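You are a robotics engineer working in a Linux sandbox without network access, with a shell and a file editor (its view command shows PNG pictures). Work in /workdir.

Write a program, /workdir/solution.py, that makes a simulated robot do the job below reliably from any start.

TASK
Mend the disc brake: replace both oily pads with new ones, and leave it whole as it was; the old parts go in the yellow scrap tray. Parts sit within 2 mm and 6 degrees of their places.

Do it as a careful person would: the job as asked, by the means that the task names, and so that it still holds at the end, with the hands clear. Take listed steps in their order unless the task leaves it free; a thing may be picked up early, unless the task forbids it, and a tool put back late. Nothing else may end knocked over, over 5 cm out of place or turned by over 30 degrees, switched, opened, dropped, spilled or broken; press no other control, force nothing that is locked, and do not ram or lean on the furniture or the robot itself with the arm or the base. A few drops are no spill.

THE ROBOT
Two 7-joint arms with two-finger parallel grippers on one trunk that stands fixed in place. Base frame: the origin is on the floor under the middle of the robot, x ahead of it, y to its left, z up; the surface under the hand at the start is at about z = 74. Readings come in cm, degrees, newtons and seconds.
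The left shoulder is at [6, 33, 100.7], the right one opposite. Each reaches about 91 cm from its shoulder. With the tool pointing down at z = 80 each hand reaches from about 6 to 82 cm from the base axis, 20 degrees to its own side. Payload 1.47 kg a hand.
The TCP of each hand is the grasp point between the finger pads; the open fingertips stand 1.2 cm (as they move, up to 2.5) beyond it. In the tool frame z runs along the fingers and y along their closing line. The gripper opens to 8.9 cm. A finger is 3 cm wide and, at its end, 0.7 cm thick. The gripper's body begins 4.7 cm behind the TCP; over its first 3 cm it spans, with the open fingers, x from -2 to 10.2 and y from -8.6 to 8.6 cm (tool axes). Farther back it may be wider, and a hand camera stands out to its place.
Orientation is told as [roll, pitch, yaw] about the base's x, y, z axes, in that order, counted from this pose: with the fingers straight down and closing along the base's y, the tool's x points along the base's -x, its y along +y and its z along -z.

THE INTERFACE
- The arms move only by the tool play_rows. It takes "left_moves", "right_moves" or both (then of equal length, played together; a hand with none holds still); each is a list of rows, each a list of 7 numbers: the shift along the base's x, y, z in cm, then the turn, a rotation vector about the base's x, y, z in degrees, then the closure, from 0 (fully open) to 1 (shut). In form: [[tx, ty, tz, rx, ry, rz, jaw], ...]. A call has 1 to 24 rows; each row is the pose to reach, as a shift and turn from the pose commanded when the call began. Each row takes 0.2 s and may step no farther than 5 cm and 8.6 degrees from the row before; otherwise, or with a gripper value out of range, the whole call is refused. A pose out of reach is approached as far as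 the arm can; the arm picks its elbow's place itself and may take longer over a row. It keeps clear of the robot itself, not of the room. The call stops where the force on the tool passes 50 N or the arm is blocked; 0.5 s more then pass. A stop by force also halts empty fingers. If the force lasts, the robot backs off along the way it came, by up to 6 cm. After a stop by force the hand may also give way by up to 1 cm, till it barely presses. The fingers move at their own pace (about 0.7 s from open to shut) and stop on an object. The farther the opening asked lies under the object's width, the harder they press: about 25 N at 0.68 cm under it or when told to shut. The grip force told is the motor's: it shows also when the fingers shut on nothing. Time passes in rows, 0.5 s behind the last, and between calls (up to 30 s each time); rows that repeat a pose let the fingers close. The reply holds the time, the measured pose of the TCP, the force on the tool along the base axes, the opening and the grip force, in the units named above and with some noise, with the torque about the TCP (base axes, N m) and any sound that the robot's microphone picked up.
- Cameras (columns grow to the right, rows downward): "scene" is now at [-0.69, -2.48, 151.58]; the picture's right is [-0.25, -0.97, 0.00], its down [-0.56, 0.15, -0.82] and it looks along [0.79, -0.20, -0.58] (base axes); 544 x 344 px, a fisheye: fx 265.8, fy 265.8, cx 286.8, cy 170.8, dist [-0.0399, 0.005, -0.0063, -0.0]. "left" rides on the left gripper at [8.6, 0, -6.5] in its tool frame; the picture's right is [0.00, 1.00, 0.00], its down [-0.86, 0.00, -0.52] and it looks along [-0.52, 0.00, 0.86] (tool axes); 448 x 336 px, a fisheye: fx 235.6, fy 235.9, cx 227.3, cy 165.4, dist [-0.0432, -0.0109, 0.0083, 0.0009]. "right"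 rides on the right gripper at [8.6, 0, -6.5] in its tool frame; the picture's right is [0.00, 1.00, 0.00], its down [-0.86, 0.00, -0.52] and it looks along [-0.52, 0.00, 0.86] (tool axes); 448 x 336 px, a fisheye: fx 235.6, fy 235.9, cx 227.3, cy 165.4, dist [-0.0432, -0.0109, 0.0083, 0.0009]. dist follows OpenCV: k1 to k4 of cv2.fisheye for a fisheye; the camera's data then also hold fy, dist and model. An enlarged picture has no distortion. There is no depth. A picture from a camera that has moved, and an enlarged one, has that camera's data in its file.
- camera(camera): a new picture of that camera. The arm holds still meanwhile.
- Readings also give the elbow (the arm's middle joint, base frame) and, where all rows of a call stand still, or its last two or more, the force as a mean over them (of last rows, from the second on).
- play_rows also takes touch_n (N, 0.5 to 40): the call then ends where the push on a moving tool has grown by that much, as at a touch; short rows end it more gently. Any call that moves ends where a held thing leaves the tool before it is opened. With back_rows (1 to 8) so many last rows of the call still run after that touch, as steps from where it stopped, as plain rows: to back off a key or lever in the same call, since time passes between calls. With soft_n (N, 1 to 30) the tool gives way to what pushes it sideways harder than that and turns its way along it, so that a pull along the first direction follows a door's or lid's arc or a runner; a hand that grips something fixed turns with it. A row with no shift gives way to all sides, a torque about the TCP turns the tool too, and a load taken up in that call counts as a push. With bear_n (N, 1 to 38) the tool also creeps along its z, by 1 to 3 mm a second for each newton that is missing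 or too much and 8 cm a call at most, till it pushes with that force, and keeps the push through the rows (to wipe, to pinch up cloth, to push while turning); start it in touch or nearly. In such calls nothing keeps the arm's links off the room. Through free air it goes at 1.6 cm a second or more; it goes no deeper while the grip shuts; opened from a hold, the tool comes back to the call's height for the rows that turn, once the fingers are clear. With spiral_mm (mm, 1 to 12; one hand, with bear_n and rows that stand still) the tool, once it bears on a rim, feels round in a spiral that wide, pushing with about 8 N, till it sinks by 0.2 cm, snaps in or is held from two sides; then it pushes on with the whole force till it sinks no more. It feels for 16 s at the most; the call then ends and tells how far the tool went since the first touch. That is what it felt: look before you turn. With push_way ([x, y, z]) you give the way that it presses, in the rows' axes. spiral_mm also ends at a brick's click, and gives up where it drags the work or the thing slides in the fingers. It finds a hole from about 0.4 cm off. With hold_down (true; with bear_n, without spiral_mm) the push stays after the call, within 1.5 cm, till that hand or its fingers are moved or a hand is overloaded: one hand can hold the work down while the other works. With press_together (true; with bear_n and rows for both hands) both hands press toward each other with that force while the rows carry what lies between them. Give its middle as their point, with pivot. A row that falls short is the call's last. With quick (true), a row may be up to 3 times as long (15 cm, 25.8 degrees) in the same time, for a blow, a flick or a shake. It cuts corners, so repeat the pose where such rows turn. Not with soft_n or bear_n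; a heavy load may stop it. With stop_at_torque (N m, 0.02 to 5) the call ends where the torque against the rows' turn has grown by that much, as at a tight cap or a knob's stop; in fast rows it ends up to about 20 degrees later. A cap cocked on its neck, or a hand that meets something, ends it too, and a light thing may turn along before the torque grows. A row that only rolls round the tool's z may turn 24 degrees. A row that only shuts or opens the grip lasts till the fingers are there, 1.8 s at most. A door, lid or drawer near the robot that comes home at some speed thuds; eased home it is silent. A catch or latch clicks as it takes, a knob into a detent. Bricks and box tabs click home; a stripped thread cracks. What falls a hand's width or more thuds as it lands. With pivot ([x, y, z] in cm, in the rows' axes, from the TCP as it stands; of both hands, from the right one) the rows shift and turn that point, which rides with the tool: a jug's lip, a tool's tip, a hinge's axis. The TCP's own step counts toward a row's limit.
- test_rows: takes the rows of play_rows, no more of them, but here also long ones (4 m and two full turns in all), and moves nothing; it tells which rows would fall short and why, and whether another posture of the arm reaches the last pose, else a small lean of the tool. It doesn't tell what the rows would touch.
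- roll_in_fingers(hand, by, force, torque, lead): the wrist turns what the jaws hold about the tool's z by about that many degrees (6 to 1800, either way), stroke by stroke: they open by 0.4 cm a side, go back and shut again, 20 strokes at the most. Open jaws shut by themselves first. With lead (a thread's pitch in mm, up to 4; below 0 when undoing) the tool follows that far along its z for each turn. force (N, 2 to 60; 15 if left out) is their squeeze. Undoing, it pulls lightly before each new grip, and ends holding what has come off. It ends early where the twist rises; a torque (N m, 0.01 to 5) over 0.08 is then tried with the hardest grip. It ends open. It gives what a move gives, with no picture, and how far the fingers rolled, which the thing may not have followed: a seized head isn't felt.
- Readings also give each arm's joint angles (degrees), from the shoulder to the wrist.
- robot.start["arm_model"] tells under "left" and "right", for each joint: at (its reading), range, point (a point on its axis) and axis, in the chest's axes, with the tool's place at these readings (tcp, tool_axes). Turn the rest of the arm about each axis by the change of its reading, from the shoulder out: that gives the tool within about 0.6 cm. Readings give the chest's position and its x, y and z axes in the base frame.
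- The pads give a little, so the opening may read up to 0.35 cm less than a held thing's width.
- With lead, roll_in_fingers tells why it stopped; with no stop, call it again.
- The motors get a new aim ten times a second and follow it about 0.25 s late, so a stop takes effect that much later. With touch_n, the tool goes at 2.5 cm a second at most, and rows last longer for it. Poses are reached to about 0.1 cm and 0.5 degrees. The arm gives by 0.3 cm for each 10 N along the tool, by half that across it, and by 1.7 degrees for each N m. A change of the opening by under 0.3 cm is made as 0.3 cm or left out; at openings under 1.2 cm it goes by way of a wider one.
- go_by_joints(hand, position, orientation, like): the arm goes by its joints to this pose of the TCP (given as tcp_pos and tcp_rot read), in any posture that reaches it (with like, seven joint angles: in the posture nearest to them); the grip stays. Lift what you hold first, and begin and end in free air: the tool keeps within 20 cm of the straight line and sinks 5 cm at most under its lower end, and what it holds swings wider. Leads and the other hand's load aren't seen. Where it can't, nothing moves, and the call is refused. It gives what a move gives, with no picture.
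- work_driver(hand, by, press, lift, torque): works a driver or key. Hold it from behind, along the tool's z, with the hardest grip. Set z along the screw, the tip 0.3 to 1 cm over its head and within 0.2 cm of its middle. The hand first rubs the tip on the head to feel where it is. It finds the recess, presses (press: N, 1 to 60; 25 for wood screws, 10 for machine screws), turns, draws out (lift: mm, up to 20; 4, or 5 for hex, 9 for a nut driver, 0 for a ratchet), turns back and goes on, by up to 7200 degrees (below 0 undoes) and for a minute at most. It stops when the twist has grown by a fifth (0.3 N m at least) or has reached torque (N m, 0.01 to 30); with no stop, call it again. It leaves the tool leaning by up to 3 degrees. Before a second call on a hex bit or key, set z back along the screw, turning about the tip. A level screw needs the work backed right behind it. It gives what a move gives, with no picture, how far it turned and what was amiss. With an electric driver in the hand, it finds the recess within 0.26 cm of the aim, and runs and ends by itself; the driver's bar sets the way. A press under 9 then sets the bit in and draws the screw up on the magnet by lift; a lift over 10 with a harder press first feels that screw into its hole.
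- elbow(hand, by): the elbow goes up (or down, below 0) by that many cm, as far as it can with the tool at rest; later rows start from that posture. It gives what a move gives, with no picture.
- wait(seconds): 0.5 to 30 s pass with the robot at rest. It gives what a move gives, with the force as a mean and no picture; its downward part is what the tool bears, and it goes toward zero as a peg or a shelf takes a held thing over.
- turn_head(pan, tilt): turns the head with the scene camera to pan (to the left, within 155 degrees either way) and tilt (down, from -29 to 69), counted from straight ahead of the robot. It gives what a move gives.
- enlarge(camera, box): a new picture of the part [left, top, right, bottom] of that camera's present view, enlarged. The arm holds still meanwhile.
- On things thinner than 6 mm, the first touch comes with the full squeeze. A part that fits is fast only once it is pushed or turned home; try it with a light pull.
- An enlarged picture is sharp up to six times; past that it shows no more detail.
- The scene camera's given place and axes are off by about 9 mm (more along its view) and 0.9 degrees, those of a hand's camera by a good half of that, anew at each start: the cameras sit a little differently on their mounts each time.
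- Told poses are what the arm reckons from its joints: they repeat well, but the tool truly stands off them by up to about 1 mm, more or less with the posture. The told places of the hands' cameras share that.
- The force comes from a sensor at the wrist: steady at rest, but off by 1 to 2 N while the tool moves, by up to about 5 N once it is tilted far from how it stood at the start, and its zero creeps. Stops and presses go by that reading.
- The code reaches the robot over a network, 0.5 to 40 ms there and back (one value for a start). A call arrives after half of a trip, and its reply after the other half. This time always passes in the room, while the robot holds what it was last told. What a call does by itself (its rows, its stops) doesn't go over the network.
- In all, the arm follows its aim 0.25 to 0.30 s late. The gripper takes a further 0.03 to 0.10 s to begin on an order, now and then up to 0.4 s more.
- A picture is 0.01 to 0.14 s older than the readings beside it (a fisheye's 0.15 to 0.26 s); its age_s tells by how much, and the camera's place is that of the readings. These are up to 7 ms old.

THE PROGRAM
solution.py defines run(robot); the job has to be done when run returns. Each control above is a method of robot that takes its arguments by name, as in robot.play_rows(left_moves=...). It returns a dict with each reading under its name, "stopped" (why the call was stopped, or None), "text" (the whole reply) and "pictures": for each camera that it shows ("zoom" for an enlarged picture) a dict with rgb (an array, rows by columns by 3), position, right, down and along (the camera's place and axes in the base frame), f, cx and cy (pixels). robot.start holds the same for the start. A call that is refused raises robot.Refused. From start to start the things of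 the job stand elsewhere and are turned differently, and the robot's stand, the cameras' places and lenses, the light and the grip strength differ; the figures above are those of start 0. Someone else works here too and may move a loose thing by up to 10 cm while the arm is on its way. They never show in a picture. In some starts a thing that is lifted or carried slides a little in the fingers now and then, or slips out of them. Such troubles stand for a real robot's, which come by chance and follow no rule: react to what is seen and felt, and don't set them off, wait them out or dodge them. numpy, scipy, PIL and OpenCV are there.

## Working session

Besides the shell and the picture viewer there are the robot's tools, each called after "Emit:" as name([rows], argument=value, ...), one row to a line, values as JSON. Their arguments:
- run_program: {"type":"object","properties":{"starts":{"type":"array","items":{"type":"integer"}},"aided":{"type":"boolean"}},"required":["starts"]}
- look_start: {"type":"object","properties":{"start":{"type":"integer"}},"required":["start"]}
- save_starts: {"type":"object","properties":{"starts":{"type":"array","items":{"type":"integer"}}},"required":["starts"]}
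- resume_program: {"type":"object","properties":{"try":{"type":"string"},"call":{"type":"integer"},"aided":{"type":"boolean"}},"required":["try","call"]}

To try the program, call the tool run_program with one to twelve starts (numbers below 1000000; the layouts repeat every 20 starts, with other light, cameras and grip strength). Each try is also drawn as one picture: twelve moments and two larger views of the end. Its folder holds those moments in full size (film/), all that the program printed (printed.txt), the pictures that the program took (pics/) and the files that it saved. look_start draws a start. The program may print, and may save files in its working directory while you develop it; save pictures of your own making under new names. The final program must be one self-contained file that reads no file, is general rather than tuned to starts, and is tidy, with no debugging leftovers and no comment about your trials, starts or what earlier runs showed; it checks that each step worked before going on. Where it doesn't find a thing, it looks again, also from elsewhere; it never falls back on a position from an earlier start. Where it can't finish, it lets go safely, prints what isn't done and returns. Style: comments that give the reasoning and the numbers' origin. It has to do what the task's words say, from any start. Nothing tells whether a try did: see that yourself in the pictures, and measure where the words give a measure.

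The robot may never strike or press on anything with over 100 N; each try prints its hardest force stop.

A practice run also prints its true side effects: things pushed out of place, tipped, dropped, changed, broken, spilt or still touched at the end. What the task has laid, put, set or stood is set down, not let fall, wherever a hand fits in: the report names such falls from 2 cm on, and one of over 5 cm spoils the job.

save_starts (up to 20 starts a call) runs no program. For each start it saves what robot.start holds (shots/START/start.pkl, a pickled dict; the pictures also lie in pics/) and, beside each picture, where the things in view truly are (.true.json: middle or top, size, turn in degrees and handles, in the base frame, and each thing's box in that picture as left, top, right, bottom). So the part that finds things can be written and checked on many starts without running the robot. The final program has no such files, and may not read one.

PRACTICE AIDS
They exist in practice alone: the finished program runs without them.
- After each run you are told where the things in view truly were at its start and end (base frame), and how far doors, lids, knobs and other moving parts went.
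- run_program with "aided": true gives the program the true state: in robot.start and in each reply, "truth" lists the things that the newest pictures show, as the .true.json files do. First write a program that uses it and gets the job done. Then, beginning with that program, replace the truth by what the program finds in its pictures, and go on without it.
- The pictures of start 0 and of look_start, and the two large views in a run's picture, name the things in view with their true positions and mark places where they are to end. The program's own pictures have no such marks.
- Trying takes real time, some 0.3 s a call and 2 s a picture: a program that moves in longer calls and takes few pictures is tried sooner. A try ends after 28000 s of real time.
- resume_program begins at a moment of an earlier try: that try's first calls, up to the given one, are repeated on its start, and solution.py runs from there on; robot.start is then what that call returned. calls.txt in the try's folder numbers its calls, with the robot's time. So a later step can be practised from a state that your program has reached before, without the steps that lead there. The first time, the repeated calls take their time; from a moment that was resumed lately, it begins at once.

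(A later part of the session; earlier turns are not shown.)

```bash
cd /workdir/runs; cat $(ls -d 0*/ | tail -1)log.txt
```

```text
[45.38  2.13 86.92] [45.5  1.9 78.8] [45.4, 2.2, 84.3] 2
0 0.22 
   z86.62 y0.18 x0.04 F[0.1, 0.2, -0.2] pad[45.4, 2.4, 84.0] t2
   z86.55 y0.16 x0.12 F[1.5, -0.2, 2.6] pad[45.5, 2.3, 83.9] t2
   z86.22 y0.20 x0.10 F[3.1, -0.7, 0.1] pad[45.5, 2.4, 83.6] t2
   z86.06 y0.24 x0.11 F[3.4, 0.3, 0.8] pad[45.5, 2.4, 83.5] t1
   z85.83 y0.24 x0.08 F[2.9, -0.1, 1.4] pad[45.5, 2.4, 83.2] t2
   z85.42 y0.22 x0.13 F[2.8, 0.0, 2.0] pad[45.5, 2.4, 82.8] t1
   z84.94 y0.20 x0.10 F[3.0, 0.1, 1.9] pad[45.5, 2.4, 82.4] t1
   z84.72 y0.19 x0.11 F[3.1, -0.3, 2.1] pad[45.5, 2.4, 82.1] t1
   z84.51 y0.19 x0.08 F[3.5, -0.2, 2.3] pad[45.5, 2.4, 81.9] t1
0 0.12 
   z86.64 y0.11 x0.01 F[0.3, -0.5, -0.3] pad[45.4, 2.4, 84.0] t1
   z86.55 y0.08 x0.00 F[-1.1, 0.2, 2.7] pad[45.4, 2.3, 83.9] t1
   z86.23 y0.09 x-0.02 F[-0.2, -0.1, -0.5] pad[45.4, 2.3, 83.6] t1
   z86.01 y0.12 x0.00 F[0.2, 1.1, 0.2] pad[45.4, 2.4, 83.4] t1
   z85.73 y0.14 x0.00 F[0.4, 0.3, 0.1] pad[45.4, 2.4, 83.1] t1
   z85.29 y0.13 x0.00 F[0.4, 0.0, -0.2] pad[45.4, 2.4, 82.7] t1
   z84.91 y0.16 x-0.02 F[0.2, -0.3, -0.3] pad[45.4, 2.4, 82.3] t1
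   z84.61 y0.15 x-0.03 F[0.3, -0.3, -0.2] pad[45.4, 2.4, 82.0] t1
   z84.52 y0.14 x0.02 F[-0.9, 0.5, 2.6] pad[45.4, 2.4, 81.9] t1
0 0.02 
   z86.61 y0.00 x0.05 F[0.0, -0.4, -0.3] pad[45.4, 2.3, 84.0] t2
   z86.34 y-0.02 x0.02 F[-0.5, -0.1, -0.1] pad[45.4, 2.3, 83.7] t2
   z86.26 y0.00 x0.03 F[0.1, -0.2, -0.1] pad[45.4, 2.3, 83.6] t2
   z86.03 y0.02 x0.03 F[0.2, 0.3, -0.1] pad[45.4, 2.3, 83.4] t2
   z85.71 y0.03 x0.04 F[0.4, 0.3, -0.3] pad[45.4, 2.3, 83.1] t2
   z85.27 y0.03 x0.05 F[0.3, 0.6, -0.2] pad[45.4, 2.3, 82.6] t2
   z84.91 y0.06 x0.02 F[0.0, 0.1, 0.2] pad[45.4, 2.3, 82.3] t2
   z84.66 y0.05 x0.05 F[-0.5, 1.9, 1.5] pad[45.4, 2.3, 82.0] t2
   z84.55 y0.05 x0.02 F[-0.9, 2.7, 2.6] pad[45.4, 2.3, 81.9] t2
0 0.32 
   z86.65 y0.25 x0.03 F[0.6, -2.5, 0.2] pad[45.4, 2.5, 84.0] t1
   z86.44 y0.25 x0.01 F[-0.1, -1.6, -0.5] pad[45.4, 2.5, 83.8] t1
   z86.24 y0.26 x0.03 F[0.2, -1.0, -0.4] pad[45.4, 2.4, 83.6] t1
   z86.01 y0.24 x0.01 F[0.4, -0.5, -0.5] pad[45.4, 2.4, 83.4] t1
   z85.72 y0.25 x-0.01 F[-0.2, -2.8, 0.4] pad[45.4, 2.4, 83.1] t1
   z85.31 y0.24 x0.01 F[0.3, -1.2, -0.4] pad[45.4, 2.4, 82.7] t1
   z84.90 y0.24 x-0.02 F[0.5, -2.9, 0.4] pad[45.4, 2.4, 82.3] t1
   z84.65 y0.25 x0.00 F[0.5, -3.3, 1.0] pad[45.4, 2.4, 82.0] t1
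   z84.54 y0.24 x0.00 F[0.1, -2.9, 1.6] pad[45.4, 2.4, 81.9] t1
0.15 0.17 
   z86.72 y0.15 x0.21 F[-0.2, 0.5, 2.1] pad[45.6, 2.3, 84.1] t1
   z86.72 y0.13 x0.23 F[-1.3, 1.2, 5.8] pad[45.6, 2.3, 84.1] t1
-0.15 0.17 
   z86.66 y0.15 x-0.09 F[2.2, 0.3, 1.7] pad[45.3, 2.3, 84.0] t1
   z86.63 y0.16 x-0.07 F[2.6, -0.1, 4.1] pad[45.3, 2.3, 84.0] t1
0 -0.08 
   z86.53 y-0.08 x0.00 F[0.5, -0.1, -0.2] pad[45.4, 2.1, 83.9] t1
   z86.49 y-0.08 x0.01 F[-0.1, 0.3, 2.4] pad[45.4, 2.1, 83.8] t1
   z86.48 y-0.12 x0.05 F[-1.2, 1.2, 5.5] pad[45.4, 2.1, 83.8] t1
```

```bash
cd /workdir && cat > dev/e7.py <<'EOF'
import numpy as np, cv2, pickle
from scipy.spatial.transform import Rotation as Rot
R0=np.diag([-1.,1.,-1.])
def ori(roll=0,pitch=0,yaw=0): return Rot.from_euler('xyz',[roll,pitch,yaw],degrees=True).as_matrix()@R0
def rot(a,d): return Rot.from_euler(a,d,degrees=True).as_matrix()
def lookpose(target,dist,yaw,elev):
    R=ori(0,31.1-elev,yaw); return np.array(target)-dist*(R@[-.517,0,.856])-R@[8.6,0,-6.5],R
def run(robot):
    out=open('log.txt','w',buffering=1)
    def log(*a): print(*a,file=out)
    S=dict(last=robot.start,jaw=dict(left=0.,right=0.),held={},prev={},n=0)
    def pose(h): return np.array(S['last'][h+'_tcp_pos']),ori(*S['last'][h+'_tcp_rot'])
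    def things(n): return [t for t in S['last']['truth'] if t['name']==n]
    def watch(tag):
        for h,n in S['held'].items():
            p,R=pose(h); c=things(n)
            if not c: continue
            t=min(c,key=lambda t:np.linalg.norm(t['centre']-p-R[:,2]*2.5))
            rel=R.T@(t['centre']-p); old=S['prev'].get(h)
            if old is None or np.abs(rel-old).max()>.2:
                log('  HELD' if old is None else '  SLIP',tag,S['last']['time_s'],h,n,rel.round(2),t['tilt'],'w',S['last'][h+'_width']); S['prev'][h]=rel
        for n in ('brake caliper','yellow scrap tray'):
            c=things(n)
            if c:
                v=np.r_[c[0]['centre'],c[0]['yaw']/10]
                if n in S['prev'] and np.abs(v-S['prev'][n]).max()>.15: log('  MOVED',tag,n,(v-S['prev'][n]).round(2))
                S['prev'][n]=v
    def shift(h,d=(0,0,0),rv=(0,0,0),w=None,step=3.5,hold=0,tag='',say=False,**kw):
        if w is not None: S['jaw'][h]=float(np.clip(1-w/8.9,0,1))
        d=np.array(d,float); rv=np.array(rv,float)
        n=max(1,int(np.ceil(np.linalg.norm(d)/step)),int(np.ceil(np.linalg.norm(rv)/8)))
        rows=[[*map(float,np.r_[d,rv]*min(1,(i+1)/n)),S['jaw'][h]] for i in range(n+hold)]
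        l=S['last']=robot.play_rows(**{h+'_moves':rows},**kw)
        ex=[x for x in l['text'].split('\n') if not x.startswith(('left_','right_','chest','time_s','head pan','truth','left joints','right joints','stopped in'))]
        if say or ex or (l['stopped'] and 'asked' not in l['stopped']): log(tag,h[0],l[h+'_tcp_pos'],'F',l[h+'_force'],'w',l[h+'_width'],'g',l[h+'_grasp_force'],(l['stopped'] or '')[:200 if 'asked' not in (l['stopped'] or '') else 14],ex or '')
        if 'out of reach' in l['text'] or 'blocked' in l['text']: raise RuntimeError('reach '+tag)
        watch(tag)
    def go(h,p,R=None,**kw):
        q,Q=pose(h); R=Q if R is None else R
        shift(h,p-q,Rot.from_matrix(R@Q.T).as_rotvec(degrees=True),**kw)
    def snap(c,P,rad,name):
        if c=='scene': box=[102,2,442,342]
        else:
            p,R=pose(c); A=R@np.array([[0,1,0],[-.856,0,-.517],[-.517,0,.856]]).T; v=A.T@(P-p-R@[8.6,0,-6.5]); r=np.hypot(*v[:2])
            u=np.array([224,168])+233*v[:2]/r*np.arctan2(r,v[2]); half=min(166,max(38,233*np.arctan(rad/np.linalg.norm(v))))
            u=np.clip(u,half,[448-half,336-half]); box=[int(x) for x in np.r_[u-half,u+half]]
        r=robot.enlarge(camera=c,box=box); S['last']={**S['last'],**r}; watch('look')
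        z=dict(r['pictures']['zoom']); z.update(hand=c,truth=r['truth'],state={k:v for k,v in S['last'].items() if k.startswith(('left_','right_'))})
        pickle.dump(z,open(name+'.pkl','wb'))
    def centre(n): return np.array(things(n)[0]['centre'])*[1,1,0]
    RR=ori(0,0,-90); RL=ori(0,0,90)
    def joints(h,p,yaw,like):
        S['last']=robot.go_by_joints(hand=h,position=p,orientation=[0,0,yaw],like=like); log('joints',h,S['last'][h+'_joint angles'],S['last']['stopped'],S['last']['time_s'])
    joints('left',[40,34,104],90,[75,-40,-55,125,-30,85,-60])
    joints('right',[40,-34,104],-90,[75,-40,-55,125,-30,85,-60])
    robot.turn_head(pan=0,tilt=55); snap('scene',0,0,'scene'); C=centre('brake caliper')
    for h,s in (('right',-1),('left',1)):
        for i,(yaw,el) in enumerate([(90,-15),(90,0),(25,31),(90,31),(155,31)]):
            go(h,*lookpose(C+[0,0,77],23,s*yaw,el),hold=1,tag=f'cal{h}{i}'); snap(h,C+[0,0,76],10.5,f'{h}{i}'); log(h,i,np.int32(S['last'][h+'_joint angles']))
        if h=='right': go(h,C+[-10,-32,100],RR)
    go('left',*lookpose(C+[0,14,77],24,90,5),hold=1); snap('left',C+[0,14,77],14,'stands')
    def hold():
        RH=rot('y',-30)@ori(0,0,45); K=centre('brake caliper'); off=RH@[1.35,0,2.4]
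        go('left',K+[-5,5,87]-off,RH,w=0,tag='prehold'); snap('left',K+[0,0,76],10.5,'prehold%d'%S['n']); S['n']+=1; K=centre('brake caliper')
        go('left',K+[-4.6,3.5,77]-off,RH); go('left',K+[-4.6,3.5,75.5]-off,RH,touch_n=3,tag='touch',say=True)
        shift('left',bear_n=20,hold_down=True,push_way=[0,0,-1],hold=3,tag='hold',say=True); log(np.int32(S['last']['left_joint angles']))
    def unhold(): shift('left',[0,0,2]); shift('left',[-2,4,14],w=5.2)
    hold()
    RP=rot('x',25)@RR; RF=rot('y',30)@RP
    go('right',C+[0,-3.5,89]-RP@[.95,0,1.95],RP,w=2.4,hold=1); snap('right',C+[0,0,76],10.5,'prepin'); snap('right',C+[0,-1,82.3],4,'prepin_z'); C=centre('brake caliper')
    H=C+[0,-2.25,82.32]
    go('right',H-RP@[.95,0,1.95+1.5],RP); go('right',H-RP@[.95,0,1.95],RP,touch_n=6)
    shift('right',w=0,tag='grip pin',say=True)
    shift('right',[0,-1.35,0],step=.4,tag='pull1',say=True,hold=2); shift('right',w=2.2); H=np.array(things('pad pin')[0]['centre'])+[0,-1.8,0]; log('head',H-C,things('pad pin')[0]['tilt'])
    go('right',H-RF@[.7,0,1.65],RF,touch_n=5,tag='roll',say=True); go('right',H-RF@[.7,0,1.65],RF)
    shift('right',w=0,tag='regrip',say=True); S['held']['right']='pad pin'
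    shift('right',[0,-3.3,0],step=.6,tag='pull2'); snap('right',C+[0,-4,82.3],3.2,'pin_out')
    go('right',pose('right')[0]+[-1,-2,3],RP,tag='pin up')
    go('right',C+[-14,-30,88],RP,tag='park'); unhold()
    for side,fy in ((-1,-4.6),(1,0.1)):
        go('left',C+[0,side*.455-1,91],RL,w=5.2,hold=1); snap('left',C+[0,0,76],10.5,f'old{side}'); snap('left',C+[0,0,83],4,f'old{side}_z'); C=centre('brake caliper')
        go('left',C+[0,side*.455-1,84.5],RL,step=2)
        shift('left',w=0,tag='grip old',say=True); S['held']['left']='oily pad'; S['prev'].pop('left',0)
        shift('left',[0,0,6],step=1.5,tag='lift old')
        Rt=ori(0,45,90); off=Rt@[-1,0,5.0]; T=centre('yellow scrap tray')
        go('left',T+[0,fy,83]-off,Rt,tag='carry old',hold=1); snap('left',T+[0,0,76],9,f'tray{side}');snap('left',T+[0,fy+1.5,84.5],3.3,f'oldheld{side}'); T=centre('yellow scrap tray')
        go('left',T+[0,fy,76.5]-off,Rt,tag='lower old')
        go('left',T+[0,fy,75.1]-off,Rt,touch_n=2.5,tag='down')
        del S['held']['left']; shift('left',w=4.8)
        shift('left',[0,0,9]); log('  laid',[(t['centre'],t['tilt']) for t in things('oily pad')])
    snap('left',T+[0,0,76],9,'tray_end')
    for side,sy in ((1,17),(-1,11)):
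        go('left',C+[0,sy-8,93],RL,w=5.2); go('left',C+[0,sy,87],RL,hold=1); snap('left',C+[0,sy,77.5],4.5,f'new{side}'); C=centre('brake caliper')
        t=min(things('new silver pad'),key=lambda t:np.linalg.norm(t['centre']-C-[0,sy,77]))
        P=np.array(t['centre'])*[1,1,0]+[0,-side*.07,0]; e=0 if side==1 else -1
        go('left',P+[0,e,85],RL); go('left',P+[0,e,79.9],RL,step=2)
        shift('left',w=0,tag='grip new',say=True); S['held']['left']='new silver pad'; S['prev'].pop('left',0); snap('left',P+[0,0,77.7],3.3,f'grip{side}')
        shift('left',[0,0,3],step=1,tag='lift new'); shift('left',[0,0,6.5],tag='lift new',hold=1); snap('left',P+[0,0,87.2],3.3,f'lift{side}')
        go('left',C+[0,side*.25+e,89.2],RL,tag='carry new',hold=1); snap('left',C+[0,0,76],10.5,f'hover{side}'); snap('left',C+[0,0,86.2],3.6,f'hover{side}_z'); C=centre('brake caliper')
        t=max(things('new silver pad'),key=lambda t:t['centre'][2]); rel=t['centre']-pose('left')[0]+[0,-side*.07,0]
        go('left',C+[0,side*.25,84.3]-rel,RL,touch_n=3,tag='enter')
        go('left',C+[0,side*.5,84.3]-rel,RL,tag='side',hold=1); snap('left',C+[0,0,83.3],3.6,f'enter{side}')
        go('left',C+[0,side*.5,81.7]-rel,RL,touch_n=5,tag='seat',say=True)
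        del S['held']['left']; shift('left',w=5.0); shift('left',[0,0,6],hold=1); snap('left',C+[0,0,83],4,f'seated{side}'); log('  seated',[((t['centre']-C).round(2).tolist(),t['tilt']) for t in things('new silver pad')])
    go('left',C+[-5,8,97],ori(0,0,60)); go('left',*lookpose(C+[0,-2,81],23,-10,62),hold=1,w=8.9,tag='sideview'); log(np.int32(S['last']['left_joint angles']))
    go('right',C+[0,-10,87],RP,tag='back'); go('right',C+[0,-6.7,82.32]-RP@[.7,0,1.65],RP,hold=1,tag='front')
    snap('right',C+[0,0,76],10.5,'pinR'); snap('right',C+[0,-4,82.3],3.2,'pinR_z'); snap('left',C+[0,-1,78],11,'pinL'); snap('left',C+[0,-4,82.3],4,'pinL_z')
    shift('left',[0,6,3]); hold(); snap('right',C+[0,0,76],10.5,'pinR2'); C=centre('brake caliper')
    rel=things('pad pin')[0]['centre']-pose('right')[0]
    go('right',C+[0,-.37-4.0,82.32]-rel,RP,tag='front')
    shift('right',[0,2.7,0],touch_n=7,tag='in1',say=True); log('pin',(things('pad pin')[0]['centre']-centre('brake caliper')).round(2))
    del S['held']['right']; shift('right',w=2.2); go('right',C+[0,-7.2,84.0],RR); shift('right',w=0); snap('right',C+[0,-3,82.3],3.2,'pin_half'); log('pin',(things('pad pin')[0]['centre']-centre('brake caliper')).round(2))
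    go('right',C+[0,-3.9,84.0],RR,touch_n=22,step=.25,tag='push',say=True)
    shift('right',[0,-1,0]); shift('right',[0,-1,5],w=2.4); unhold(); snap('right',C+[0,0,76],10.5,'end'); snap('right',C+[0,-1,82.3],4,'end_z')
    print('END pin',(things('pad pin')[0]['centre']-centre('brake caliper')).round(2))
EOF
cp dev/e7.py solution.py
```

```text
(no output)
```

Emit:
run_program(starts=[11,17], aided=true)

```text
start 11: the program crashed; ended at 15 s after 9 calls; force stops 0; side effects: none; picture: runs/011_start11/film.png
truly, at the start (base frame, cm): new silver pad middle [45.5, 29.0, 77.3], turned -90.0 degrees; new silver pad middle [45.5, 23.0, 77.3], turned 90.0 degrees; pad pin middle [45.5, 11.6, 82.3], turned 0.0 degrees; oily pad middle [45.5, 12.5, 81.9], turned -90.0 degrees; oily pad middle [45.5, 11.5, 81.9], turned 90.0 degrees; scrap tray top [44.5, -4.5, 75.3], turned -90.0 degrees; yellow scrap tray middle [44.5, -4.5, 75.9], turned -90.0 degrees; brake caliper middle [45.5, 12.0, 78.8], turned -90.0 degrees; brake board middle [43.5, 12.0, 75.1], turned -90.0 degrees; brake leaflet middle [68.8, 14.6, 87.3], turned -87.0 degrees; green lead middle [58.6, -31.0, 74.3]
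truly, at the end (base frame, cm): new silver pad middle [45.5, 29.0, 77.3], turned -90.0 degrees; new silver pad middle [45.5, 23.0, 77.3], turned 90.0 degrees; pad pin middle [45.5, 11.6, 82.3], turned 0.0 degrees; oily pad middle [45.5, 12.5, 81.9], turned -90.0 degrees; oily pad middle [45.5, 11.5, 81.9], turned 90.0 degrees; scrap tray top [44.5, -4.5, 75.3], turned -90.0 degrees; brake caliper middle [45.5, 12.0, 78.8], turned -90.0 degrees; brake board middle [43.5, 12.0, 75.1], turned -90.0 degrees; yellow scrap tray middle [44.5, -4.5, 75.9], turned -90.0 degrees; brake leaflet middle [68.8, 14.6, 87.3], turned -87.0 degrees
Traceback (most recent call last):
  File "solution.py", line 59, in run
    go(h,*lookpose(C+[0,0,77],23,s*yaw,el),hold=1,tag=f'cal{h}{i}'); snap(h,C+[0,0,76],10.5,f'{h}{i}'); log(h,i,np.int32(S['last'][h+'_joint angles']))
    ~~^^^^^^^^^^^^^^^^^^^^^^^^^^^^^^^^^^^^^^^^^^^^^^^^^^^^^^^^^^^^^
  File "solution.py", line 40, in go
    shift(h,p-q,Rot.from_matrix(R@Q.T).as_rotvec(degrees=True),**kw)
    ~~~~~^^^^^^^^^^^^^^^^^^^^^^^^^^^^^^^^^^^^^^^^^^^^^^^^^^^^^^^^^^^
  File "solution.py", line 36, in shift
    if 'out of reach' in l['text'] or 'blocked' in l['text']: raise RuntimeError('reach '+tag)
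                                                              ^^^^^^^^^^^^^^^^^^^^^^^^^^^^^^^^
RuntimeError: reach calright2

start 17: the program crashed; ended at 16 s after 9 calls; force stops 0; side effects: none; picture: runs/011_start17/film.png
truly, at the start (base frame, cm): new silver pad middle [55.5, 29.0, 77.3], turned -90.0 degrees; new silver pad middle [55.5, 23.0, 77.3], turned 90.0 degrees; oily pad middle [55.5, 12.5, 81.9], turned -90.0 degrees; oily pad middle [55.5, 11.5, 81.9], turned 90.0 degrees; scrap tray top [54.5, -4.5, 75.3], turned -90.0 degrees; yellow scrap tray middle [54.5, -4.5, 75.9], turned -90.0 degrees; brake caliper middle [55.5, 12.0, 78.8], turned -90.0 degrees; brake board middle [53.5, 12.0, 75.1], turned -90.0 degrees
truly, at the end (base frame, cm): new silver pad middle [55.5, 29.0, 77.3], turned -90.0 degrees; new silver pad middle [55.5, 23.0, 77.3], turned 90.0 degrees; pad pin middle [55.5, 11.6, 82.3], turned 0.0 degrees; oily pad middle [55.5, 12.5, 81.9], turned -90.0 degrees; oily pad middle [55.5, 11.5, 81.9], turned 90.0 degrees; scrap tray top [54.5, -4.5, 75.3], turned -90.0 degrees; brake caliper middle [55.5, 12.0, 78.8], turned -90.0 degrees; brake board middle [53.5, 12.0, 75.1], turned -90.0 degrees; yellow scrap tray middle [54.5, -4.5, 75.9], turned -90.0 degrees; brake leaflet middle [80.4, 17.2, 87.3], turned -96.0 degrees
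Traceback (most recent call last):
  File "solution.py", line 59, in run
    go(h,*lookpose(C+[0,0,77],23,s*yaw,el),hold=1,tag=f'cal{h}{i}'); snap(h,C+[0,0,76],10.5,f'{h}{i}'); log(h,i,np.int32(S['last'][h+'_joint angles']))
    ~~^^^^^^^^^^^^^^^^^^^^^^^^^^^^^^^^^^^^^^^^^^^^^^^^^^^^^^^^^^^^^
  File "solution.py", line 40, in go
    shift(h,p-q,Rot.from_matrix(R@Q.T).as_rotvec(degrees=True),**kw)
    ~~~~~^^^^^^^^^^^^^^^^^^^^^^^^^^^^^^^^^^^^^^^^^^^^^^^^^^^^^^^^^^^
  File "solution.py", line 36, in shift
    if 'out of reach' in l['text'] or 'blocked' in l['text']: raise RuntimeError('reach '+tag)
                                                              ^^^^^^^^^^^^^^^^^^^^^^^^^^^^^^^^
RuntimeError: reach calright2
```

```bash
cd /workdir/runs; for d in 011_*; do echo $d; cut -c1-200 $d/log.txt; done
```

```text
011_start11
joints left [64.0, -45.5, -46.4, 128.4, -31.1, 87.3, -60.6] None 4.9
joints right [63.9, -45.7, -46.4, 128.6, -31.1, 87.1, -60.5] None 7.2
right 0 [ 140  -44 -103  133   -6   11  -61]
right 1 [ 156  -30 -112  122   -5   25  -48]
calright2 r [43.06, 12.68, 90.16] F [0.4, 0.1, 0.0] w 8.88 g 0.1  ['right hand out of reach, approached as far as the arm can: row 9 (row 9: joint 1 at its end (1 is at the shoulder); short by 0.8 cm 
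011_start17
joints left [63.8, -45.6, -46.3, 128.7, -31.1, 87.0, -60.6] None 5.1
joints right [63.9, -45.7, -46.4, 128.8, -31.2, 87.0, -60.6] None 7.5
right 0 [ 149  -52 -111  112  -11   24  -62]
right 1 [ 165  -43 -121  100  -14   36  -49]
calright2 r [53.65, 11.36, 90.1] F [0.0, 0.1, -0.2] w 8.87 g 0.0  ['right hand out of reach, approached as far as the arm can: row 7 (row 7: joint 1 at its end (1 is at the shoulder); short by 0.9 cm 
```

```bash
cd /workdir; ls; ls dev runs; cat dev/base.py; cat dev/cal.py; cat dev/ik.py
```

```text
dev
pics
runs
shots
solution.py
start0
dev:
base.py
cal.py
e1.py
e2.py
e3.py
e4.py
e5.py
e6.py
e7.py
ik.py
mont.py
t1.py
t2.py
t3.py

runs:
002_start1
003_start0
004_start0
005_start0
006_start0
007_start0
008_start0
009_start1
009_start11
009_start12
009_start13
009_start17
009_start2
009_start26
009_start3
009_start4
009_start47
009_start5
009_start9
010_start0
011_start11
011_start17
import numpy as np, cv2, json, pickle
from scipy.spatial.transform import Rotation as Rot
R0=np.diag([-1.,1.,-1.])
def ori(roll=0,pitch=0,yaw=0):
    return Rot.from_euler('xyz',[roll,pitch,yaw],degrees=True).as_matrix()@R0
def eul(R): return Rot.from_matrix(R@R0).as_euler('xyz',degrees=True)
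class Bot:
    def __init__(s,robot):
        s.r=robot; s.last=robot.start; s.n=0
        s.p={h:np.array(s.last[h+'_tcp_pos'],float) for h in('left','right')}
        s.R={h:ori(*s.last[h+'_tcp_rot']) for h in('left','right')}
        s.jaw={h:float(np.clip(1-s.last[h+'_width']/8.9,0,1)) for h in('left','right')}
        for h in s.jaw:
            if abs(s.last[h+'_grasp_force'])>5: s.jaw[h]=1.0
    def rep(s,h,tag=''):
        l=s.last
        if tag: print(tag,h[0],l[h+'_tcp_pos'],l[h+'_tcp_rot'],'F',l[h+'_force'],'w',l[h+'_width'],'g',l[h+'_grasp_force'],l['stopped'] or '', [x for x in l['text'].split('\n') if not x.startswith(('left_','right_','chest','time_s','head pan','truth','left joints allow','right joints allow'))] or '')
    def go(s,h,p=None,R=None,jaw=None,step=4.0,ang=8.0,hold=0,tag='',**kw):
        p=s.p[h] if p is None else np.array(p,float); R=s.R[h] if R is None else R
        j=s.jaw[h] if jaw is None else jaw
        d=p-s.p[h]; rv=Rot.from_matrix(R@s.R[h].T).as_rotvec(degrees=True)
        n=max(1,int(np.ceil(np.linalg.norm(d)/step)),int(np.ceil(np.linalg.norm(rv)/ang)))
        done=0
        while done<n:
            m=min(24-hold,n-done)
            rows=[list(d*(i+1)/n)+list(rv*(i+1)/n)+[j] for i in range(m)]
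            if done+m==n: rows+= [rows[-1]]*hold
            s.last=s.r.play_rows(**{h+'_moves':[[float(x) for x in r] for r in rows]},**kw)
            s.p[h]=s.p[h]+d*m/n; s.R[h]=Rot.from_rotvec(rv*m/n,degrees=True).as_matrix()@s.R[h]
            done+=m
            if s.last['stopped']:
                s.p[h]=np.array(s.last[h+'_tcp_pos'],float); s.R[h]=ori(*s.last[h+'_tcp_rot']); break
        s.jaw[h]=j
        s.rep(h,tag)
        return s.last
    def width(s,h,w,**kw): return s.go(h,jaw=float(np.clip(1-w/8.9,0,1)),**kw)
    def save(s,pic,name):
        cv2.imwrite(name+'.png',pic['rgb'][:,:,::-1])
        pickle.dump(pic,open(name+'.pkl','wb'))
    def cam(s,c,name):
        r=s.r.camera(camera=c); pic=r['pictures'][c]; s.save(pic,name); s.lastcam=r; return pic
    def zoom(s,c,box,name):
        r=s.r.enlarge(camera=c,box=[int(round(b)) for b in box]); pic=r['pictures']['zoom']; s.save(pic,name); s.lastcam=r; return pic
def project(pic,P):
    P=np.atleast_2d(np.array(P,float))-pic['position']
    x,y,z=P@pic['right'],P@pic['down'],P@pic['along']
    if pic.get('model')=='fisheye':
        r=np.hypot(x,y); th=np.arctan2(r,z); k=pic['dist']
        td=th*(1+k[0]*th**2+k[1]*th**4+k[2]*th**6+k[3]*th**8); sc=td/np.maximum(r,1e-9)
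        return np.c_[pic['f']*x*sc+pic['cx'],pic['fy']*y*sc+pic['cy']]
    return np.c_[pic['f']*x/z+pic['cx'],pic.get('fy',pic['f'])*y/z+pic['cy']]
def truth(r,name): return [t for t in r.get('truth',[]) if t['name']==name]
def camof(b,h):
    R=ori(*b.last[h+'_tcp_rot']); p=np.array(b.last[h+'_tcp_pos'])
    q=dict(b.r.start['pictures'][h]) if h in b.r.start.get('pictures',{}) else dict(f=235.6,fy=235.9,cx=227.3,cy=165.4,dist=[-0.0432,-0.0109,0.0083,0.0009],model='fisheye')
    q.update(position=p+R@[8.6,0,-6.5],right=R@[0,1,0],down=R@[-.856,0,-.517],along=R@[-.517,0,.856]); return q
def zat(b,c,P,half,name,pic=None):
    if pic is None: pic=camof(b,c)
    u=project(pic,P)[0]; W,H=(544,344) if c=='scene' else (448,336)
    u=np.clip(u,[half,half],[W-half,H-half])
    z=b.zoom(c,[u[0]-half,u[1]-half,u[0]+half,u[1]+half],name)
    if c!='scene':
        z['tcp']=np.array(b.lastcam.get(c+'_tcp_pos',b.last[c+'_tcp_pos'])); z['rot']=np.array(b.lastcam.get(c+'_tcp_rot',b.last[c+'_tcp_rot'])); z['hand']=c; b.save(z,name)
    return z
def lookpose(target,dist,yaw,elev):
    """TCP pose whose camera looks at target from dist; elev = view angle from vertical"""
    R=ori(0,31.1-elev,yaw); al=R@[-.517,0,.856]
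    return np.array(target)-dist*al-R@[8.6,0,-6.5],R
def rotz(a): return Rot.from_euler('z',a,degrees=True).as_matrix()
def tr(r,*names):
    print('  T:',' | '.join(f"{t['name'][:5]} {t['centre']} y{t.get('yaw')} t{t.get('tilt')}" for t in r.get('truth',[]) if any(n in t['name'] for n in names) and 'centre' in t))
import sys; sys.path.insert(0,'/workdir/dev')
from base import *
from scipy.optimize import least_squares
from scipy.ndimage import map_coordinates
def load(run,n): return pickle.load(open(f'/workdir/runs/{run}/{n}.pkl','rb'))
def corr(pic,he):
    q=dict(pic); A=np.c_[pic['right'],pic['down'],pic['along']]
    u,_,vt=np.linalg.svd(A); A=u@vt
    B=A@Rot.from_rotvec(he[3:],degrees=True).as_matrix()
    q.update(position=pic['position']+A@he[:3],right=B[:,0],down=B[:,1],along=B[:,2]); return q
def ray(pic,uv):
    uv=np.atleast_2d(uv).astype(float)
    d=np.outer((uv[:,0]-pic['cx'])/pic['f'],pic['right'])+np.outer((uv[:,1]-pic['cy'])/pic['f'],pic['down'])+pic['along']
    return d
def onplane(pic,uv,ax,val):
    d=ray(pic,uv); t=(val-pic['position'][ax])/d[:,ax]; return pic['position']+d*t[:,None]
def plate_pts(pose,cam,th=0.8):
    x,y,z,yaw=pose; R=rotz(yaw); c=R.T@(cam-[x,y,z]); P=[];N=[]
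    for n in ([1,0,0],[-1,0,0],[0,1,0],[0,-1,0]):
        n=np.array(n,float); t=np.array([-n[1],n[0],0])
        low=c@n>6
        for s in np.linspace(-5.4,5.4,25):
            P.append(6*n+s*t+[0,0,-th if low else 0]); N.append(n)
    return np.array(P),np.array(N)
def edge(img,u,n,rng):
    s=np.arange(-rng,rng+.01,.5); t=np.c_[-n[:,1],n[:,0]]
    prof=0
    for o in(-2,0,2):
        q=u[:,None]+s[None,:,None]*n[:,None]+o*t[:,None]
        prof=prof+map_coordinates(img,[q[...,1],q[...,0]],order=1,mode='nearest')/3
    g=np.gradient(prof,axis=1)*2; k=np.clip(g.argmax(1),1,len(s)-2); i=np.arange(len(u))
    a,b,c=g[i,k-1],g[i,k],g[i,k+1]
    off=s[k]+.25*(a-c)/np.minimum(a-2*b+c,-1e-6)
    return u+np.clip(off,-rng,rng)[:,None]*n,b
def calibrate(pics,pose0,th=0.8,verbose=True):
    x=np.r_[pose0,np.zeros(6),th]
    feats=[cv2.GaussianBlur(p['rgb'].astype(np.float32)@np.array([1,0,-.6],np.float32),(0,0),1.0) for p in pics]
    for rng in (30,15,6,4,3):
        obs=[]
        for p,F in zip(pics,feats):
            q=corr(p,x[4:10]); P,N=plate_pts(x[:4],q['position'],1); R=rotz(x[3])
            W=(P*[1,1,x[10]])@R.T+x[:3]; u=project(q,W); T=np.c_[-N[:,1],N[:,0],N[:,2]]@R.T
            t=project(q,W+.1*T)-u; t/=np.linalg.norm(t,axis=1)[:,None]; n=np.c_[t[:,1],-t[:,0]]
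            n*=np.sign(((project(q,W+.1*N@R.T)-u)*n).sum(1))[:,None]
            e,g=edge(F,u,n,rng); ok=(g>4)&(e>3).all(1)&(e<444).all(1)&(u>0).all(1)&(u<447).all(1)
            obs.append((P[ok],e[ok],n[ok]))
        def res(x,split=False):
            r=[((project(corr(p,x[4:10]),(P*[1,1,x[10]])@rotz(x[3]).T+x[:3])-e)*n).sum(1) for p,(P,e,n) in zip(pics,obs)]
            return r if split else np.concatenate(r+[x[4:7]*.2,x[7:10]*.2,[(x[10]-th)*1]])
        x=least_squares(res,x,loss='cauchy',f_scale=max(.5,rng/8)).x
    if verbose: print(np.round(x,3),[ (len(r),round(float(np.median(abs(r))),2)) for r in res(x,True)])
    return x
def warp(q,O,A,B,ra,rb,sc=100,gain=1.5,label=''):
    a=np.arange(ra[0],ra[1],1/sc); b=np.arange(rb[1],rb[0],-1/sc)
    P=np.array(O,float)+a[None,:,None]*np.array(A,float)+b[:,None,None]*np.array(B,float)
    u=project(q,P.reshape(-1,3)).reshape(len(b),len(a),2).astype(np.float32)
    im=cv2.remap(q['rgb'][:,:,::-1].copy(),u[...,0],u[...,1],cv2.INTER_CUBIC)
    im=(255*(im/255.)**(1/gain)).astype(np.uint8); ov=im.copy()
    for v in np.arange(np.ceil(ra[0]*2)/2,ra[1],.5):
        x=int(round((v-ra[0])*sc)); cv2.line(ov,(x,0),(x,len(b)),(255,255,0),1); cv2.putText(im,'%g'%v,(x+1,10),0,.35,(0,255,255),1);cv2.putText(ov,'%g'%v,(x+1,10),0,.35,(0,255,255),1)
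    for v in np.arange(np.ceil(rb[0]*2)/2,rb[1],.5):
        y=int(round((rb[1]-v)*sc)); cv2.line(ov,(0,y),(len(a),y),(255,255,0),1); cv2.putText(im,'%g'%v,(1,y-1),0,.35,(0,255,255),1);cv2.putText(ov,'%g'%v,(1,y-1),0,.35,(0,255,255),1)
    im=cv2.addWeighted(im,.7,ov,.3,0); cv2.putText(im,label,(30,len(b)-5),0,.45,(255,255,255),1); return im
def tile(ims,cols,name='/workdir/pics/m.png'):
    H=max(i.shape[0] for i in ims);W=max(i.shape[1] for i in ims)
    M=np.zeros((-(-len(ims)//cols)*H,cols*W,3),np.uint8)
    for k,i in enumerate(ims): M[k//cols*H:k//cols*H+i.shape[0],k%cols*W:k%cols*W+i.shape[1]]=i
    cv2.imwrite(name,M)
X,Y,Z=np.eye(3)
np.set_printoptions(suppress=True,linewidth=150,precision=3)
from cal import *
D=pickle.load(open('/workdir/shots/0/start.pkl','rb')); AM=D['arm_model']; CH=np.array([0,0,100.71])
def fk(h,q):
    m=AM[h]; R=np.eye(3); t=np.zeros(3); pts=[]
    for a,p,dq in zip(m['axis'],m['point'],np.array(q)-m['at']):
        a=np.array(a)/np.linalg.norm(a); p=np.array(p); pts.append(R@p+t+CH); Q=Rot.from_rotvec(a*dq,degrees=True).as_matrix()
        t=R@(p-Q@p)+t; R=R@Q
    return R@m['tcp']+t+CH,R@np.array(m['tool_axes']).T,pts
def ik(h,p,R,q0=None):
    m=AM[h]; lo,hi=np.array(m['range']).T; q0=np.array(m['at']) if q0 is None else q0
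    def res(q):
        a,B,_=fk(h,q); return np.r_[a-p,Rot.from_matrix(B@R.T).as_rotvec(degrees=True)*.3,(q-q0)*1e-3]
    s=least_squares(res,np.clip(q0,lo+6,hi-6),bounds=(lo+5,hi-5),max_nfev=60)
    return s.x,np.linalg.norm(s.fun[:6])
if __name__=='__main__':
    for T in [(44.5,-14.5),(44.5,-19.5),(54.5,-19.5),(54.5,-4.5),(44.5,-4.5)]:
        for yaw,t in [(90,0),(90,30),(90,55),(135,45),(135,60),(160,55),(180,55),(0,-55),(-45,-55),(-20,-55)]:
            R=ori(0,-t,yaw) ; R=ori(0,0,yaw); R=R@Rot.from_euler('y',t,degrees=True).as_matrix()
            p=np.array([*T,75.7])-R[:,2]*3.5
            q0=np.array([82,20,-58,112,21,58,-155+yaw])
            q,e=ik('left',p,R,q0); print(T,yaw,t,'z',R[:,2].round(2),'x',R[:,0].round(2),'err %.2f'%e,q.round(0))
```

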